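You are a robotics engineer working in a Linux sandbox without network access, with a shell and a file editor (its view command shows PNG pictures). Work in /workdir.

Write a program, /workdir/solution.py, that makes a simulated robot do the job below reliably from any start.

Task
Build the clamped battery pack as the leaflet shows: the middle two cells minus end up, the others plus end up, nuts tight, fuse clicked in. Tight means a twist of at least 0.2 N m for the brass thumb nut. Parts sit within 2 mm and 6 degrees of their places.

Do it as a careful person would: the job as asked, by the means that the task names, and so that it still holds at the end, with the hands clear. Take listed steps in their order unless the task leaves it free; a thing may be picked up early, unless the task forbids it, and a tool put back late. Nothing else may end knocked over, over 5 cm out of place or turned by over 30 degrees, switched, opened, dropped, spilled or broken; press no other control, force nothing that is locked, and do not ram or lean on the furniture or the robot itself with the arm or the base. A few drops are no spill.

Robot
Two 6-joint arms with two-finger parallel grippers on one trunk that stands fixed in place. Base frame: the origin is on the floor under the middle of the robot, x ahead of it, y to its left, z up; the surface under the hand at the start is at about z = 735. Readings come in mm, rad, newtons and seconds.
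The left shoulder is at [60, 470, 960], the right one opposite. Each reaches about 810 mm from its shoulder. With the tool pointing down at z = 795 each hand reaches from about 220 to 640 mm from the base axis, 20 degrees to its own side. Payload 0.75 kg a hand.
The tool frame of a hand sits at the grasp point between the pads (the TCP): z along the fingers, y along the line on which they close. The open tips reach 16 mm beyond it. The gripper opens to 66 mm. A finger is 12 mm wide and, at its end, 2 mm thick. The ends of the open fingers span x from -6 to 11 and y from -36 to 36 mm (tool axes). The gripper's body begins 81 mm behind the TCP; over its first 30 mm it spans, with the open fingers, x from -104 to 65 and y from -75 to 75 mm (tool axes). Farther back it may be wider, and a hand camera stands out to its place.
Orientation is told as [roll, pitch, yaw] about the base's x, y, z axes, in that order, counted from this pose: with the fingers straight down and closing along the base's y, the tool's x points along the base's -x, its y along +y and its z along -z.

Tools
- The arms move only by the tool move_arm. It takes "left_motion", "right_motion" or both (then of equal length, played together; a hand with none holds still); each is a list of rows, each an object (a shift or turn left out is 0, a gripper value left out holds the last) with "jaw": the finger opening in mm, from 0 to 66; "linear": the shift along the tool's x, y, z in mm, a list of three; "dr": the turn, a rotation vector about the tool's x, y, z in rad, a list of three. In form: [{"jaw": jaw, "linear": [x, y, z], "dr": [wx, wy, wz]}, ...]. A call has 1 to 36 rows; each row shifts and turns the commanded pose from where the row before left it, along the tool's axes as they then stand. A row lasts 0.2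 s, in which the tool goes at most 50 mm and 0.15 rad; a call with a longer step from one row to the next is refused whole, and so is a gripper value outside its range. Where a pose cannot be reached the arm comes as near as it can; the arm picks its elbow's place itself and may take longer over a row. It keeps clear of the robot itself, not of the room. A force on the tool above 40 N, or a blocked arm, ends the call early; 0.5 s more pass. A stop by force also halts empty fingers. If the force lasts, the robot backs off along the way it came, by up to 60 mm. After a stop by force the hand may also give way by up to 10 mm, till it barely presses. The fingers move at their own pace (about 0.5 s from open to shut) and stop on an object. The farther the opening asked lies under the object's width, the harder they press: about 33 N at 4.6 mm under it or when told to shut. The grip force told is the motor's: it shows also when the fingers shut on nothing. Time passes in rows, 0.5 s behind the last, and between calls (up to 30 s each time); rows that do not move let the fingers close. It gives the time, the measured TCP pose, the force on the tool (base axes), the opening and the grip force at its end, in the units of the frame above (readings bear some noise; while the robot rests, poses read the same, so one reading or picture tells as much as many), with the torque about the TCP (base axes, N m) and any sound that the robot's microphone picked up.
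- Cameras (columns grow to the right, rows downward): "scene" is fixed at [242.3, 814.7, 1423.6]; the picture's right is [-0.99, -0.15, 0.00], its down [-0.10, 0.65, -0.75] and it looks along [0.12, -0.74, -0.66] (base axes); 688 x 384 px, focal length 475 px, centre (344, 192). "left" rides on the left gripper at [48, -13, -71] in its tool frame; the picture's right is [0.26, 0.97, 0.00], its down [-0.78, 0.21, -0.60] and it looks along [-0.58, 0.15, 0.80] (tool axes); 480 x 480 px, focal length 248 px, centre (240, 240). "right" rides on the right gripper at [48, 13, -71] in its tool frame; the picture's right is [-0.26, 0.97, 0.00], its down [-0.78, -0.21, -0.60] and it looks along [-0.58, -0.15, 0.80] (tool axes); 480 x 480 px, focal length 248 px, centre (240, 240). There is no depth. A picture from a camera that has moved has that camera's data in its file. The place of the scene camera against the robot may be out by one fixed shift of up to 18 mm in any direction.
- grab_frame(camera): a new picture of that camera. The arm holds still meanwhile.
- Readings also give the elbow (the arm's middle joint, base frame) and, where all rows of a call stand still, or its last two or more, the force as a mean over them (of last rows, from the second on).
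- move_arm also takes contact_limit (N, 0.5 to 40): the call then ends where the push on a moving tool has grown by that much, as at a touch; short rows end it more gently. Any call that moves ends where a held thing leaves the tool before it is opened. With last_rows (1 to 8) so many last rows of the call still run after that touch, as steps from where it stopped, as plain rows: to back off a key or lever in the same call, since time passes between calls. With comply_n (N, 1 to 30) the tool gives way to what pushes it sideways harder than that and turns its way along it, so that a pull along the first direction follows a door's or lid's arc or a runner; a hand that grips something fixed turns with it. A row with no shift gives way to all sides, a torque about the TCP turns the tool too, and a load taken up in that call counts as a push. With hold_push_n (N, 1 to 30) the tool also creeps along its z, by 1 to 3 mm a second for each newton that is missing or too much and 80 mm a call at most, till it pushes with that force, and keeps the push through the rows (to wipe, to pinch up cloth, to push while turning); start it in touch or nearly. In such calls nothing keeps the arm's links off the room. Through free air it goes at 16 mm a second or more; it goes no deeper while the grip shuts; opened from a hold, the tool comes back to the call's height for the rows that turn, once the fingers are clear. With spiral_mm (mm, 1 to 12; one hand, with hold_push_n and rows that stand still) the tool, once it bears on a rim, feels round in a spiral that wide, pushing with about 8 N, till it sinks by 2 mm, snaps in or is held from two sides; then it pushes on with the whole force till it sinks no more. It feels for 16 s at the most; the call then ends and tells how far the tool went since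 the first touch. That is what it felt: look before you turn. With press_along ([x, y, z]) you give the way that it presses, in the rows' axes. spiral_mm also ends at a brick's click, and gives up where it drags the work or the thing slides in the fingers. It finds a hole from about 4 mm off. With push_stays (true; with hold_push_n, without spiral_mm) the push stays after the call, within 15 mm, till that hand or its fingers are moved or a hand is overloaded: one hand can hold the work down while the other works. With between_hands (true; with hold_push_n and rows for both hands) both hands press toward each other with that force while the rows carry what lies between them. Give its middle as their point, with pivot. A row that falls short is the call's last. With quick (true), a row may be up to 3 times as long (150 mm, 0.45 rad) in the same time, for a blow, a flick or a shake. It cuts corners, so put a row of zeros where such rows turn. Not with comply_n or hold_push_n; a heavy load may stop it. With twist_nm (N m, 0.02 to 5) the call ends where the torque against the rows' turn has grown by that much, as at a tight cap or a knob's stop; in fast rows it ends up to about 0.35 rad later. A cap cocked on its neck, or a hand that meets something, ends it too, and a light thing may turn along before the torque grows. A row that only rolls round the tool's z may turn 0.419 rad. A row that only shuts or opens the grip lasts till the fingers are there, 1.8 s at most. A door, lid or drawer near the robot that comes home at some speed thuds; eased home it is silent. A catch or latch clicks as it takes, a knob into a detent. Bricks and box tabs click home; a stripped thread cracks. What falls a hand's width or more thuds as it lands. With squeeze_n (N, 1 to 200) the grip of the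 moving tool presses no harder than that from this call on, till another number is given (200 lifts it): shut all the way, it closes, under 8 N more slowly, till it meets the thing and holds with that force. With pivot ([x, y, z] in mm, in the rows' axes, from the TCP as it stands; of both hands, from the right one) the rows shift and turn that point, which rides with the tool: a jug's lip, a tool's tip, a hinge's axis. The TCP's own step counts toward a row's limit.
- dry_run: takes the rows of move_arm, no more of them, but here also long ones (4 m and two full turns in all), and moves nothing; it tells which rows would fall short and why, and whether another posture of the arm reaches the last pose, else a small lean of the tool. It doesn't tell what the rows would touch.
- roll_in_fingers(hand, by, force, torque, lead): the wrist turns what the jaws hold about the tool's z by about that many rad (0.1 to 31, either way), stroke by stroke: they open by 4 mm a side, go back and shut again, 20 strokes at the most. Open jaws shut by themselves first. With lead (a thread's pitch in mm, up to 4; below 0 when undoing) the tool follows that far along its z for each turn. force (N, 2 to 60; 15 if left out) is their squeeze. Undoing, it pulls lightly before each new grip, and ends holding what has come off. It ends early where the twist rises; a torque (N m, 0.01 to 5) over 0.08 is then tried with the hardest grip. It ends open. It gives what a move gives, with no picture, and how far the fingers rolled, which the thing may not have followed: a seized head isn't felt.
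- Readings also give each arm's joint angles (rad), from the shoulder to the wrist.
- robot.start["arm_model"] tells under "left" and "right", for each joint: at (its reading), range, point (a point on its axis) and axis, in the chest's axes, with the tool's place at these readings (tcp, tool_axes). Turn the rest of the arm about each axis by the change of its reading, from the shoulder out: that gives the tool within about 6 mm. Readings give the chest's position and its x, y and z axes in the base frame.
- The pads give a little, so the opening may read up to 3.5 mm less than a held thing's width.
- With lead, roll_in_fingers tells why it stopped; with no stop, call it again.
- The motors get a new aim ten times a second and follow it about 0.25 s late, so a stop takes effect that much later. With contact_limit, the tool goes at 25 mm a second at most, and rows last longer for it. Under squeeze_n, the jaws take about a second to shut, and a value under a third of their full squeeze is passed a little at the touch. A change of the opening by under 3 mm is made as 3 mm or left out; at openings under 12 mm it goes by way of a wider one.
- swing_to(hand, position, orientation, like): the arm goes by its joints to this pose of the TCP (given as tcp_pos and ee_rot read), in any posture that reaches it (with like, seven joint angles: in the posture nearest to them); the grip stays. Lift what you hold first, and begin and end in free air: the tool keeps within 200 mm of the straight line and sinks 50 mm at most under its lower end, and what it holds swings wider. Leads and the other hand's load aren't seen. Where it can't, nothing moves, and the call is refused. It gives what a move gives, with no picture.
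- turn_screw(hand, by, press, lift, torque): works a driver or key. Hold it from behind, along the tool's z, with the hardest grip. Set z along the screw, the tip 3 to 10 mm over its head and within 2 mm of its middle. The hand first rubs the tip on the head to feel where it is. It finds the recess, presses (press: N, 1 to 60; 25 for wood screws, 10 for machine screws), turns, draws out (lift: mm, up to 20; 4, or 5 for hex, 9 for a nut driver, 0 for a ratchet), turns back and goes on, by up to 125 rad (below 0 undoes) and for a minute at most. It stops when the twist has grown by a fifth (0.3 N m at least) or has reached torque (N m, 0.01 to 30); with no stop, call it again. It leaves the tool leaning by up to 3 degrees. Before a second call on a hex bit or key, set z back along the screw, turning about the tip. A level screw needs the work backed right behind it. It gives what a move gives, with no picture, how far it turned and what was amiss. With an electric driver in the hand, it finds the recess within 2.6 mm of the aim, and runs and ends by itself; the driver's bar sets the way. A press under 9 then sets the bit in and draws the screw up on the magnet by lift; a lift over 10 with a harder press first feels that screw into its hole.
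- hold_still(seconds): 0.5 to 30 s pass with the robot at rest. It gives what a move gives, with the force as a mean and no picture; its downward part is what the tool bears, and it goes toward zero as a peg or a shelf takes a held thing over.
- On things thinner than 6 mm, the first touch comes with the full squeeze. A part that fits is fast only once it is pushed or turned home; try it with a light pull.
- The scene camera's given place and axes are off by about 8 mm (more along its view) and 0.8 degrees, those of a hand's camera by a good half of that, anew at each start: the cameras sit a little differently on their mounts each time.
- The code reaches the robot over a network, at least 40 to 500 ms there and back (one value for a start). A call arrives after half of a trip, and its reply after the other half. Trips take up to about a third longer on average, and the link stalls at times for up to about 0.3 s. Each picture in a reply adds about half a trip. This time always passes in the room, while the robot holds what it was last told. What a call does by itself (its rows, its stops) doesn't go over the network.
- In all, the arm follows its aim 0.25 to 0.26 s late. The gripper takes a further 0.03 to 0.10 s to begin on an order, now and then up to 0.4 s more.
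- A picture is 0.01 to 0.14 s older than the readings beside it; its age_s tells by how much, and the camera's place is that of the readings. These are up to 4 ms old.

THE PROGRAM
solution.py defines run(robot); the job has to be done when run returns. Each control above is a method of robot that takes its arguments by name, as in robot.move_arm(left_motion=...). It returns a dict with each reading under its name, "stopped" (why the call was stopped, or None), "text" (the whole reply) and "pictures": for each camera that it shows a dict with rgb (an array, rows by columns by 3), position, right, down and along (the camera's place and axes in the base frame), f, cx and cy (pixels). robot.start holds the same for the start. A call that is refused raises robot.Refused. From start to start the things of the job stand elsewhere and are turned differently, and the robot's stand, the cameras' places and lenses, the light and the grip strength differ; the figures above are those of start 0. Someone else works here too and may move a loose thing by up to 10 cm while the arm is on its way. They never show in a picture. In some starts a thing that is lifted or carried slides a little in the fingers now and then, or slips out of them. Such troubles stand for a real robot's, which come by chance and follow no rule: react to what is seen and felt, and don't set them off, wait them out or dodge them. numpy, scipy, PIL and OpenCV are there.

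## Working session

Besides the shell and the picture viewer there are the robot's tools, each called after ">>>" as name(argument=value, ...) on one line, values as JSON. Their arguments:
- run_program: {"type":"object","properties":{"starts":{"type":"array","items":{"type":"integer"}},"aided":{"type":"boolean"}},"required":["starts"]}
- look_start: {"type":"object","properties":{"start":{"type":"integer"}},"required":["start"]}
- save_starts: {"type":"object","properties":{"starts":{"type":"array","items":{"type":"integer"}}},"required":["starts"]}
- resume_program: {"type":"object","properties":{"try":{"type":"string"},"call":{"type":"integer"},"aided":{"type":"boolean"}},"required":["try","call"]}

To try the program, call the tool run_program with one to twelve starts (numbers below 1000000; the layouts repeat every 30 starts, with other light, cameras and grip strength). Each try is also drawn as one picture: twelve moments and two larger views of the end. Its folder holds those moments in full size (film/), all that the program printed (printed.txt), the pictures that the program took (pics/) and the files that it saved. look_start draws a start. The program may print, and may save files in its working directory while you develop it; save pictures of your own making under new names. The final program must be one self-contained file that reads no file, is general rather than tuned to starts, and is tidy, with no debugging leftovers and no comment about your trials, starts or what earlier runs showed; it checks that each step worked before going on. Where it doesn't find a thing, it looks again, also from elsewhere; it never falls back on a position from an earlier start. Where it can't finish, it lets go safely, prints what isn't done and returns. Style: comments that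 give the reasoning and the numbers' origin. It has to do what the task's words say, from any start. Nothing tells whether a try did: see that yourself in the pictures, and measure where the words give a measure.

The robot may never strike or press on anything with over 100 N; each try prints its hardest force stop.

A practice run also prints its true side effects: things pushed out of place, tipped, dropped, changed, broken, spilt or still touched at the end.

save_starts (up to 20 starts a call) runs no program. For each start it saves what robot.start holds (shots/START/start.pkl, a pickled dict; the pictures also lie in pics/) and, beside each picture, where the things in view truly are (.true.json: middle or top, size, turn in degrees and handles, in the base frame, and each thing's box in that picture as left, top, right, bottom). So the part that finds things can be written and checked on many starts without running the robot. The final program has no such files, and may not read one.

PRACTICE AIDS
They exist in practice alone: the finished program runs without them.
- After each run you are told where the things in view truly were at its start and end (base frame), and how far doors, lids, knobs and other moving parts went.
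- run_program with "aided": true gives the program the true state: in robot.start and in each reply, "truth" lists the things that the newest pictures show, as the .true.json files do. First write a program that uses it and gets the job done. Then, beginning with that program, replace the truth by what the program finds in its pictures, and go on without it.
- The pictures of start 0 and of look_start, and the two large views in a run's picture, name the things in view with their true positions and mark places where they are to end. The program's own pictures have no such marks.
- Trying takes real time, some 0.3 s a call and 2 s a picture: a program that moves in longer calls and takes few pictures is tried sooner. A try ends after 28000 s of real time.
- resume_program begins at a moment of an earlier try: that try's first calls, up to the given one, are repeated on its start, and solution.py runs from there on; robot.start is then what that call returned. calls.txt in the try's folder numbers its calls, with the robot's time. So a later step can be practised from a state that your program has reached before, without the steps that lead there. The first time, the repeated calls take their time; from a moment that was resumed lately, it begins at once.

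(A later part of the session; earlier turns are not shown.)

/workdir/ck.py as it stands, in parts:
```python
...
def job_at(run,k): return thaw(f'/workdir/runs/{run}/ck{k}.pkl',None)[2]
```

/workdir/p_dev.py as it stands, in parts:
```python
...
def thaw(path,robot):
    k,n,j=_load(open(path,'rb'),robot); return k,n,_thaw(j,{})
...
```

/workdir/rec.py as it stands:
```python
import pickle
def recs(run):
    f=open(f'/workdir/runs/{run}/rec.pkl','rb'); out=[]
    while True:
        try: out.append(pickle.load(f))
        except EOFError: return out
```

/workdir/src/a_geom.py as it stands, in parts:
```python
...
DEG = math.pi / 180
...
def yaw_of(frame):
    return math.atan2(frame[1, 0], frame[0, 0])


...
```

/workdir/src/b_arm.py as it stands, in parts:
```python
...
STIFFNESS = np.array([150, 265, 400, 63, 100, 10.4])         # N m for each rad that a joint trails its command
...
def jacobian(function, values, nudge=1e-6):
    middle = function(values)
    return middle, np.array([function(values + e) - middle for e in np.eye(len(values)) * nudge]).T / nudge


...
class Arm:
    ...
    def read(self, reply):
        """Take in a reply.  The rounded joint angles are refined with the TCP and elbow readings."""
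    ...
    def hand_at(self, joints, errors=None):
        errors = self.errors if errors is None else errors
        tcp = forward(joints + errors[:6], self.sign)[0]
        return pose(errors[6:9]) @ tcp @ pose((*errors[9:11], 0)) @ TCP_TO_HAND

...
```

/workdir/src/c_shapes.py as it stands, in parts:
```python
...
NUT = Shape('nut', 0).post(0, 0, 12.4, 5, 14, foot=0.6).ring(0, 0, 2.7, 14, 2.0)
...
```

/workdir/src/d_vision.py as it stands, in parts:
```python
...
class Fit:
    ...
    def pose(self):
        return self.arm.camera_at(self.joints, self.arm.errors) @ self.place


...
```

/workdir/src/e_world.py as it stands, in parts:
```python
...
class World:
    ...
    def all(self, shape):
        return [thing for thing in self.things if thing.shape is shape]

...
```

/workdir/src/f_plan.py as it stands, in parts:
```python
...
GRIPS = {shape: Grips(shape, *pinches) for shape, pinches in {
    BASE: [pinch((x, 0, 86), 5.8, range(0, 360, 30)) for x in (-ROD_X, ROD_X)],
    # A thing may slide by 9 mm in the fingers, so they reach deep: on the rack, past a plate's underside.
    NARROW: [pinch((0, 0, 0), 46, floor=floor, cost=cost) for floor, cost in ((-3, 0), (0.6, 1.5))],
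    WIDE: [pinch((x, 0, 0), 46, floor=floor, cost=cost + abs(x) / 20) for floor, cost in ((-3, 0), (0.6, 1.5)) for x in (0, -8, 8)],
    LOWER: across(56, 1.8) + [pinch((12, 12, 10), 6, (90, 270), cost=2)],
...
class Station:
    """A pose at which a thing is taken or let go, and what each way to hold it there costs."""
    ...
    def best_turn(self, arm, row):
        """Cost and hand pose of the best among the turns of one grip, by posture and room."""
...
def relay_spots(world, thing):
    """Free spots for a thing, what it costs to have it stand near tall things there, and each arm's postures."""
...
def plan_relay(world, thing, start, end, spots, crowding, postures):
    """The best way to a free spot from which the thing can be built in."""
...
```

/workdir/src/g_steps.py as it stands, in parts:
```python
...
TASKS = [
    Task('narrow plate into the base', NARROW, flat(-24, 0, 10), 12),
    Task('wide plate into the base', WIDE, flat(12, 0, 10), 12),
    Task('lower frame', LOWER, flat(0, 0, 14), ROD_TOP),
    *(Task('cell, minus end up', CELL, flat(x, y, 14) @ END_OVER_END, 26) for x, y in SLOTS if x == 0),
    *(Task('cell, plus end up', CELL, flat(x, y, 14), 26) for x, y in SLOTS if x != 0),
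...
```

View /workdir/v/a.png

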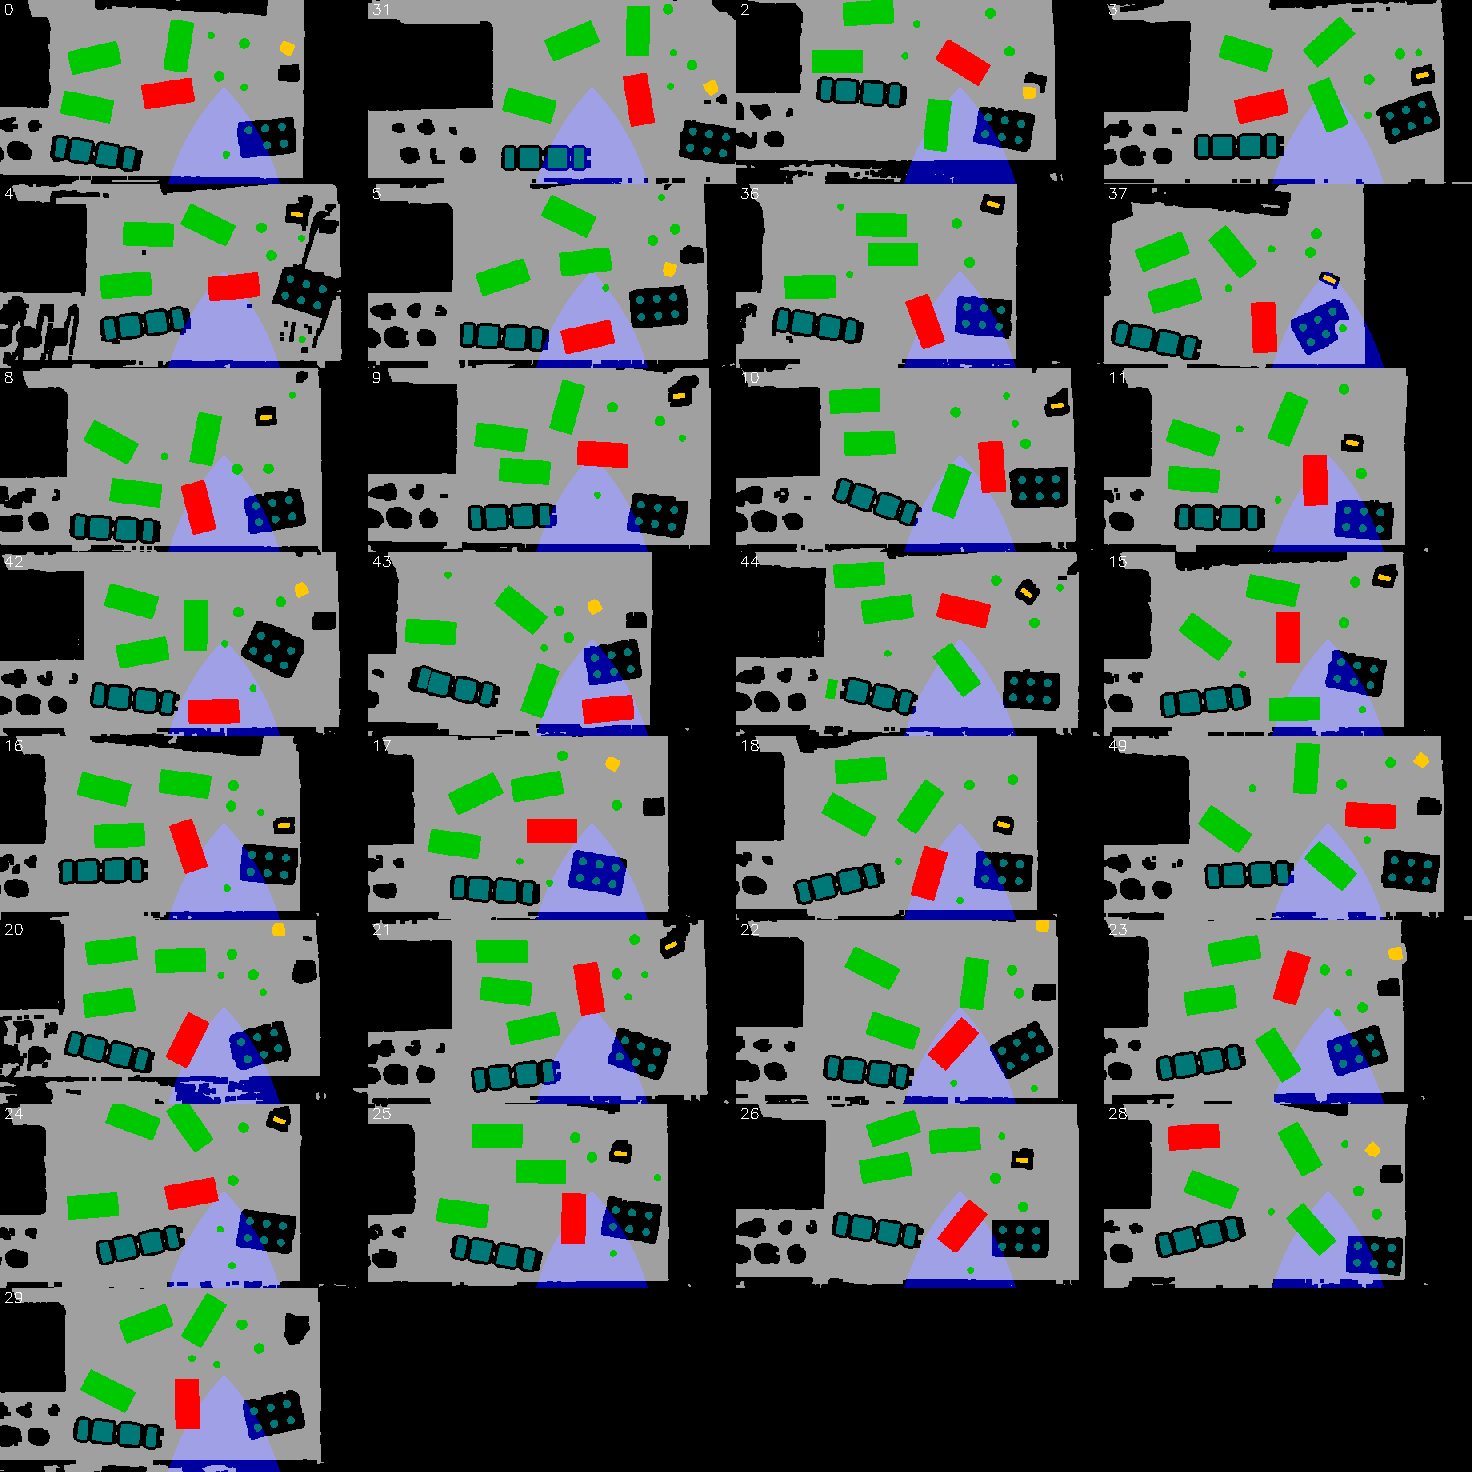

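```bash
cd /workdir && sed -n 268,284p src/g_steps.py; grep -n "def \|^class " src/d_vision.py; awk '/    def sight\(/{f=1} /    def sight_held/{f=0} f' src/d_vision.py; grep -n "BLOCK_TOP" src/c_shapes.py; sed -n 225,265p src/c_shapes.py
```

```text
    def deck(self):
        """The uppermost big part in the pack, which is what shows best of it."""
        return [thing for thing in self.built if thing.shape in SLABS][-1]

    def sight_pack(self, view, on_rods, span=None):
        """Measure the pack's pose: afresh within `span` mm, or else as a small correction."""
        world, deck = self.world, self.deck
        blockers = world.blockers(deck, deck.pose)
        fit = None if span else view.refine(deck.shape, deck.pose, spread(0.7, (0.003, 0.003, 0.006)), blockers)
        if not good(fit, 0.75, 0.15):
            fit = best_of([fit, world.sight(view, deck, span or 4, sink=1.5)])
        if not good(fit, 0.65, 0.15):
            return False
        self.move_pack(fit.pose @ inv(deck.seat))
        if on_rods and deck.shape is not BASE:      # the frames have 0.6 mm of play on the rods
            blockers = [(thing.shape, thing.pose) for thing in self.built[1:] + [view.arm.held] if thing]
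            fit = view.refine(RODS, self.pack, spread((0.5, 0.5, 0.2), (0.001, 0.001, 0.008)), blockers)
12:class Fit:
15:    def __init__(self, view, place, slope, misfit, share, shown):
23:    def misfit(self, place):
28:    def pose(self):
32:def good(fit, share=0.8, shown=0.4):
36:def best_of(fits):
40:class View:
43:    def __init__(self, picture, arm, hiding=(1, -1)):
54:    def camera(self):
57:    def cover(self, points, margin):
62:    def hull(self, points):
65:    def pixels(self, points):
68:    def shows(self, pixels):
73:    def faces(self, point):
77:    def outline(self, shape, place, blockers=()):
89:    def edge_images(self, shape):
106:    def seek_edges(self, shape, pixels, normals, reach):
122:    def fit(self, shape, guess, prior, blockers=(), reaches=(4, 3, 2, 2)):
146:    def match(self, shape, places, blockers=()):
156:    def sample(self, image, places, points):
162:    def sight(self, shape, guess, span, sink=1.0, lean=0.005, blockers=()):
184:    def refine(self, shape, guess, prior, blockers, reaches=(3, 2, 2)):
189:    def sight_held(self, shape, grip, doubt, blockers=()):
209:    def tint(self):
214:    def colour(self, name):
227:    def overhead(self, image, z):
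237:    def bare(self):
244:    def clear_of(self, things):
254:    def candidates(self, stance, known):
276:    def polarity(self, at, blockers):
292:    def likeness(self, stance, at):
299:def find_mount(views, sign):
318:def find_wood(views):
328:def calibrate(arms, stays):
340:    def misfits(error, move):
    def sight(self, shape, guess, span, sink=1.0, lean=0.005, blockers=()):
        """Fit a thing that rests within `span` mm of a pose (base frame).

        Its height and tilt are taken as known to `sink` mm and `lean` rad.
        """
        camera, middle = inv(self.camera), carry(guess, shape.middle)
        still = shape.ends == 0 and abs(guess[2, 2]) > 0.9
        across = np.linspace(-span, span, 13)
        turns = [0] if still else np.linspace(-1, 1, 7) * min(0.2, span / norm(shape.middle - shape.skin, axis=1).max())
        tries = grid(across, across, sink * np.array([-1.5, 0, 1.5] if sink > 3 else [0]), turns)
        places = camera @ pose(tries[:, :3] + middle, about(2, tries[:, 3])) @ pose(-middle) @ guess
        scores, fits = self.match(shape, places, [(other, camera @ at) for other, at in blockers]), []
        # From close by the steps span several pixels, and the best of them may put an edge on its neighbour.
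        for _ in range(4 if norm(carry(camera, middle)) < 200 else 1):
            best = scores.argmax()
            fits.append(self.refine(shape, self.camera @ places[best], spread((span, span, sink), (lean, lean, 0.1)),
                                    blockers, (6, 4, 3, 2, 2) if sink > 3 else (3, 2, 2)))
            if good(fits[-1], 0.93, 0):
                break
            scores[norm(tries[:, :2] - tries[best, :2], axis=1) < span / 5] = -1
        return best_of(fits)

    def refine(self, shape, guess, prior, blockers, reaches=(3, 2, 2)):
        """Fit a thing from a close guess.  The guess, its prior and the blockers are in the base frame."""
        camera, axes = inv(self.camera), np.kron(np.eye(2), guess[:3, :3])
        return self.fit(shape, camera @ guess, axes.T @ prior @ axes, [(other, camera @ at) for other, at in blockers], reaches)

211:            ('grey', BLOCK_TOP, circle(14), 0.2 if in_block else -0.2)]
224:RACK, BLOCK_FLOOR, BLOCK_TOP, FUSE_STAND = 12, 4, 20, 6      # how high the rack, cell block and stand carry their parts
225:WELL = Shape('cell block').solid((-21, -21, 0), (21, 21, BLOCK_TOP))
WELL = Shape('cell block').solid((-21, -21, 0), (21, 21, BLOCK_TOP))
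STAND = Shape('fuse stand').solid((-16, -7, -FUSE_STAND), (16, 7, 9))       # in the fuse's frame
STANCES = [
    Stance(UPPER, EITHER_WAY, oblong('orange', 62, 28, 7)),
    Stance(LOWER, [pose()], oblong('grey', 62, 28, 12)),
    Stance(BASE, EITHER_WAY, oblong('grey', 62, 29, 10)),
    Stance(TERMINAL, EITHER_WAY, oblong('grey', 62, 28, 8)),
    *(Stance(plate, [pose(Z * z)], oblong('orange', half, 23, z + 4), usual=z > 0)
      for plate, half in ((WIDE, 22.5), (NARROW, 10.5)) for z in (RACK, 0)),
    Stance(CELL, [pose(Z * BLOCK_FLOOR), pose(Z * BLOCK_FLOOR) @ END_OVER_END], standing_cell(BLOCK_FLOOR, True)),
    Stance(CELL, [pose(), END_OVER_END], standing_cell(0, False)),
    Stance(CELL, lying(65, 9)[:1], oblong('purple', 29, 9, 9), usual=False),
    Stance(SLEEVE, [pose()], washer('white', 8, 46)),
    Stance(SLEEVE, lying(46, 8)[:1], oblong('white', 23, 8, 8), usual=False),
    Stance(NUT, [pose()], washer('yellow', 12.4, 14)),
    Stance(NUT, lying(19, 12.4), oblong('yellow', 6, 12.4, 12.4), usual=False),
    Stance(FUSE, [pose(Z * FUSE_STAND)], oblong('yellow', 14.5, 4.5, FUSE_STAND + 30)),
    Stance(FUSE, lying(40, 4.5), oblong('yellow', 10, 14.5, 9)),
    Stance(PACK, EITHER_WAY, oblong('grey', 62, 28, 91)),
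]


def finger_edges(jaw):
    """The fingers' edges that their own camera sees against the bench, in the hand frame."""
    shape = Shape('fingers')
    for side in (1, -1):
        for start, end, weight, gap in (((4.8, 0, 0), (-4.9, 0, 0), 1, 1),
                                        ((-4.9, 0, 0), (-26.7, 6.05, -60.7), 1, 2),
                                        ((4.8, 2.03, 0), (12.7, 19.1, -39), 1, 1.5),
                                        ((-2, 2, -19.5), (-21, 7.4, -71.7), 0.5, 2)):
            shape.line(*(np.add(p, Y * jaw / 2) * (1, side, 1) for p in (start, end)), X, -Z, weight, gap)
    return shape


def finger_hulls(jaw):
    """Corners of the convex pieces of both fingers: tapered blade, knuckle and carriage."""
    pieces = [[(x, y, 0) for x in (-4.9, 4.8) for y in (0, 2)]
              + [(x, y, z) for x, z in ((16.1, -55.7), (-28.5, -65.7)) for y in (5, 26.5)],
              [(x, y, z) for x, z in ((16.1, -54.7), (26, -62), (26.5, -71), (20, -85), (-33.5, -85), (-33.5, -70),
                                      (-26.5, -60.7)) for y in (5, 27)]]
    return [(np.array(piece) + Y * jaw / 2) * (1, side, 1) for piece in pieces for side in (1, -1)]
```

```bash
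cd /workdir && export OMP_NUM_THREADS=1 OPENBLAS_NUM_THREADS=1; cat m52.py ck.py | head -50; cat > m55.py <<'E'
from ck import *
job=job_at('037_start43',16) if 0 else thaw('runs/037_start43/ck16.pkl',None)[2]
W=job.world; task=TASKS[16]; print(job.pack[:3,3],yaw_of(job.pack)/DEG)
th=[t for t in W.all(NUT) if t.seat is None][0]; print(th.pose.round(2))
seat=job.pack@task.seat; end=Station(W,th,seat,task.gate+30); start=Station(W,th,th.pose)
for a in W.arms: print(a.side,'start',start.postures[a].min(),'end',end.postures[a].min(), min(start.best_turn(a,r)[0] for r in range(len(GRIPS[NUT].costs))), min(end.best_turn(a,r)[0] for r in range(len(GRIPS[NUT].costs))))
sp,cr,po=relay_spots(W,th); print(len(sp),(sp[:,2,2]>.9).sum())
print(plan_relay(W,th,start,end,sp,cr,po).cost)
E
python3 m55.py; tail -12 runs/037_start43/log.txt | cut -c1-150
```

```text
from ck import *
for run,k,ti in(('037_start43',16,16),('037_start49',16,16),('037_start29',18,17)):
    job=job_at(run,k); W=job.world; task=TASKS[ti]
    th=[t for t in W.all(task.shape) if t.seat is None][0]; print(run,'pack',job.pack[:3,3].round(),round(yaw_of(job.pack)/DEG),'thing',th.middle.round(),th.pose[:3,:3].round(2).tolist())
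    seat=job.pack@pose(Z*task.drop)@task.seat; end=Station(W,th,seat,task.gate+30); st=Station(W,th,th.pose); print(' seat',seat[:3,3].round())
    for a in W.arms:
        print(' ',a.side,'d_start',norm(th.middle[:2]-shoulder(a.sign)[:2]).round(),'d_end',norm(seat[:2,3]-shoulder(a.sign)[:2]).round(),'start',st.postures[a].min().round(1),min(st.best_turn(a,r)[0] for r in range(len(GRIPS[th.shape].costs))),'end',end.postures[a].min().round(1),min(end.best_turn(a,r)[0] for r in range(len(GRIPS[th.shape].costs))),'noRise',ease(a,th.shape,seat).min().round(1),ease(a,th.shape,seat,0).min().round(1), a.errors[:6].round(3))
"""load a checkpoint into the CURRENT source"""
from lib import *
exec(open('/workdir/p_dev.py').read().split('class Rec:')[0]); 
class Rec: pass
def job_at(run,k): return thaw(f'/workdir/runs/{run}/ck{k}.pkl',None)[2]
[287.90068036 -65.4494491  734.43499765] -89.86555329556212
[[  0.99   0.13   0.   532.61]
 [ -0.13   0.99   0.    82.05]
 [  0.     0.     1.   735.  ]
 [  0.     0.     0.     1.  ]]
left start 0.1283711979449735 end inf 0.4569835920191436 inf
right start inf end 0.0010540756471483321 inf 0.4255663611007001
700 21
inf
  File "solution.py", line 2305, in run
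    dostep(job,k)
    ~~~~~~^^^^^^^
  File "solution.py", line 2290, in dostep
    else: job.survey() if k==-2 else job.place_base() if k==-1 else job.withdraw() if k==19 else job.do(TASKS[:min(k,17)+1])
                                                                                                 ~~~~~~^^^^^^^^^^^^^^^^^^^^^
  File "solution.py", line 2037, in do
    self.advance(task)
    ~~~~~~~~~~~~^^^^^^
  File "solution.py", line 2019, in advance
    raise Trouble(f'no hand can take the {task.shape.name}')
<run_path>.Trouble: no hand can take the nut
```

```bash
cd /workdir && for r in runs/03[3-7]_*; do n=$(grep -c "pack False" $r/log.txt); t=$(grep -c "  pack " $r/log.txt); echo -n "$(basename $r) $n/$t: "; grep "pack False" $r/log.txt | awk '{printf "%s:%s ",$1,$6}' | cut -c1-260; echo; done; sed -n 1,82p src/a_geom.py | grep -A3 "^def \(carry\|inv\|pose\|flat\|between\)"
```

```text
033_start14 0/0: 
033_start15 4/66: 174:base:None 429:lowe:None 436:lowe:None 447:lowe:None 

033_start16 3/63: 192:base:None 428:lowe:None 440:lowe:None 

033_start17 3/66: 152:base:None 477:lowe:None 488:lowe:None 

033_start18 3/69: 161:base:None 417:lowe:None 429:lowe:None 

033_start19 5/82: 285:base:None 395:lowe:0.94/0.14 403:lowe:0.86/0.11 548:lowe:None 561:lowe:None 

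034_start20 7/100: 198:base:None 433:lowe:None 444:lowe:None 533:uppe:None 542:uppe:0.21/0.09 975:term:0.23/0.76 1001:term:0.15/0.76 

034_start21 6/137: 325:base:None 532:lowe:1.00/0.14 549:lowe:None 560:lowe:None 669:uppe:None 679:uppe:None 

034_start22 4/123: 194:base:None 436:lowe:None 447:lowe:None 564:uppe:None 

034_start23 7/145: 208:base:None 407:lowe:0.94/0.06 427:lowe:0.92/0.14 461:lowe:None 472:lowe:None 628:uppe:None 637:uppe:None 

034_start24 4/82: 225:base:None 477:lowe:None 488:lowe:1.00/0.04 605:uppe:1.00/0.10 

034_start25 1/44: 165:base:None 

035_start20 0/0: 
036_start20 0/39: 
037_start26 4/69: 209:base:None 229:base:0.67/0.11 457:lowe:None 469:lowe:None 

037_start28 5/96: 162:base:None 402:lowe:None 413:lowe:None 516:uppe:None 525:uppe:1.00/0.10 

037_start29 5/115: 228:base:None 465:lowe:None 476:lowe:None 630:uppe:1.00/0.03 639:uppe:0.25/0.05 

037_start31 7/142: 284:base:None 291:base:None 543:lowe:1.00/0.06 556:lowe:None 772:uppe:None 781:uppe:0.15/0.09 1147:term:0.27/0.33 

037_start36 5/111: 191:base:None 447:lowe:None 458:lowe:None 557:uppe:None 566:uppe:0.10/0.09 

037_start37 5/99: 256:base:None 476:lowe:None 487:lowe:None 565:uppe:None 574:uppe:None 

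037_start42 5/128: 321:base:None 561:lowe:None 574:lowe:None 678:uppe:None 687:uppe:0.95/0.11 

037_start43 7/73: 204:base:None 413:lowe:1.00/0.13 428:lowe:0.97/0.12 443:lowe:None 456:lowe:None 551:uppe:None 560:uppe:0.51/0.11 

037_start44 6/96: 182:base:None 416:lowe:None 420:lowe:None 431:lowe:None 518:uppe:None 528:uppe:None 

037_start49 27/195: 207:base:0.62/0.56 215:base:0.60/0.52 222:base:0.39/0.55 228:base:0.37/0.56 239:base:0.41/0.79 239:base:0.61/0.84 239:base:0.60/0.85 239:base:0.40/0.83 239:base:0.59/0.86 239:base:0.59/0.88 292:base:0.52/0.55 295:base:0.44/0.56 303:base:0.51/0.57 311:base:0.58

def pose(place=(0, 0, 0), axes=np.eye(3)):
    """A pose, or an array of them where place or axes have leading axes."""
    out = np.zeros(np.broadcast_shapes(np.shape(place)[:-1], axes.shape[:-2]) + (4, 4))
    out[..., :3, :3], out[..., :3, 3], out[..., 3, 3] = axes, place, 1
--
def flat(x, y, z=0.0, yaw=0.0):
    """Pose of a thing that stands level."""
    return pose((x, y, z), rot(Z * yaw))

--
def carry(frame, points):
    return np.asarray(points, float) @ frame[:3, :3].T + frame[:3, 3]


--
def between(a, b, share):
    """The pose that lies this share of the way from a to b."""
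    return a @ step(unstep(inv(a) @ b) * share)
```

```bash
cd /workdir && export OMP_NUM_THREADS=1 OPENBLAS_NUM_THREADS=1; cat > m56.py <<'E'
from ck import *
from rec import recs
for run,n0 in(('037_start37',783),('037_start37',836),('037_start28',738),('037_start44',699)):
    R={r[0]:r for r in recs(run)}; a=job_at(run,17).arms[0]
    ns=[n for n in range(n0,n0+14) if R[n][1]!='grab_frame']
    k=[n for n in ns if R[n][3]['left_grasp_force']>20][0]
    a.read(R[k][3]); h0=a.hand; J=jacobian(lambda q:a.hand_at(q)[:3,3],a.joints)[1]; print(run,'per 6N',(J@((-Z*6)@J/1000/STIFFNESS)).round(1))
    for n in [n for n in ns if n>k][:5]:
        a.read(R[n][3]); print('  ',n,R[n][1],(a.hand-h0)[:3,3].round(1),a.force, R[n][2].get('position',''))
E
python3 m56.py
```

```text
037_start37 per 6N [-1.8  2.2 -4.6]
   790 move_arm [-2.3  2.2 20.9] [  0.6   0.  -15.5] 
   791 swing_to [-1.8  2.3 21.1] [ 1.8 -1.1 -7. ] [324.8, 150.1, 856.9]
   792 move_arm [ 97.4 -53.9  25.5] [ 0.  -0.3 -5.8] 
   794 move_arm [ 98.  -52.9   0.8] [ 0.  -0.8  9.4] 
   795 move_arm [ 98.7 -54.2   0.8] [ 3.6 -4.4  1.4] 
037_start37 per 6N [-2.2  2.1 -7. ]
   843 move_arm [-3.7  3.4 10. ] [  3.8  -4.  -16.2] 
   844 swing_to [-3.5  3.6 10. ] [-1.   1.9 -7.1] [425.7, 94.8, 850.4]
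   845 move_arm [-8.8  5.9 25.4] [-1.   0.9 -5.5] 
   846 move_arm [-8.9  6.1 25. ] [-0.6  0.9 -5.8] 
   847 swing_to [-9.2  6.4 24.8] [-2.7  4.  -7.4] [424.1, 101.4, 865.1]
037_start28 per 6N [-1.5  2.3 -4.9]
   745 move_arm [-1.2  3.3 20.7] [  0.1  -0.1 -15.3] 
   746 swing_to [-1.2  3.4 21.1] [-1.4  2.8 -7.3] [290.0, 120.6, 857.6]
   747 move_arm [ 53.7 -32.9  52.5] [-7.2  8.9 -8.4] 
   748 move_arm [ 58.1 -34.1  27.1] [ 0.3 -1.2 -4.6] 
   750 move_arm [ 56.6 -33.7   1.2] [-0.1  1.4  0.2] 
037_start44 per 6N [-1.7  2.6 -6.2]
   706 move_arm [-2.9  4.  16.6] [ -0.4   0.  -13.6] 
   707 swing_to [-2.6  3.8 17.8] [-3.   4.  -6.5] [323.6, 73.8, 853.3]
   708 move_arm [ -1.8 -56.8  24.2] [ 0.2  0.8 -5. ] 
   710 move_arm [ -2.3 -57.3   0.8] [ 2.1 -3.4  0.6] 
   711 move_arm [ -1.9 -57.9   0.5] [-0.6  0.6  8.4] 
```

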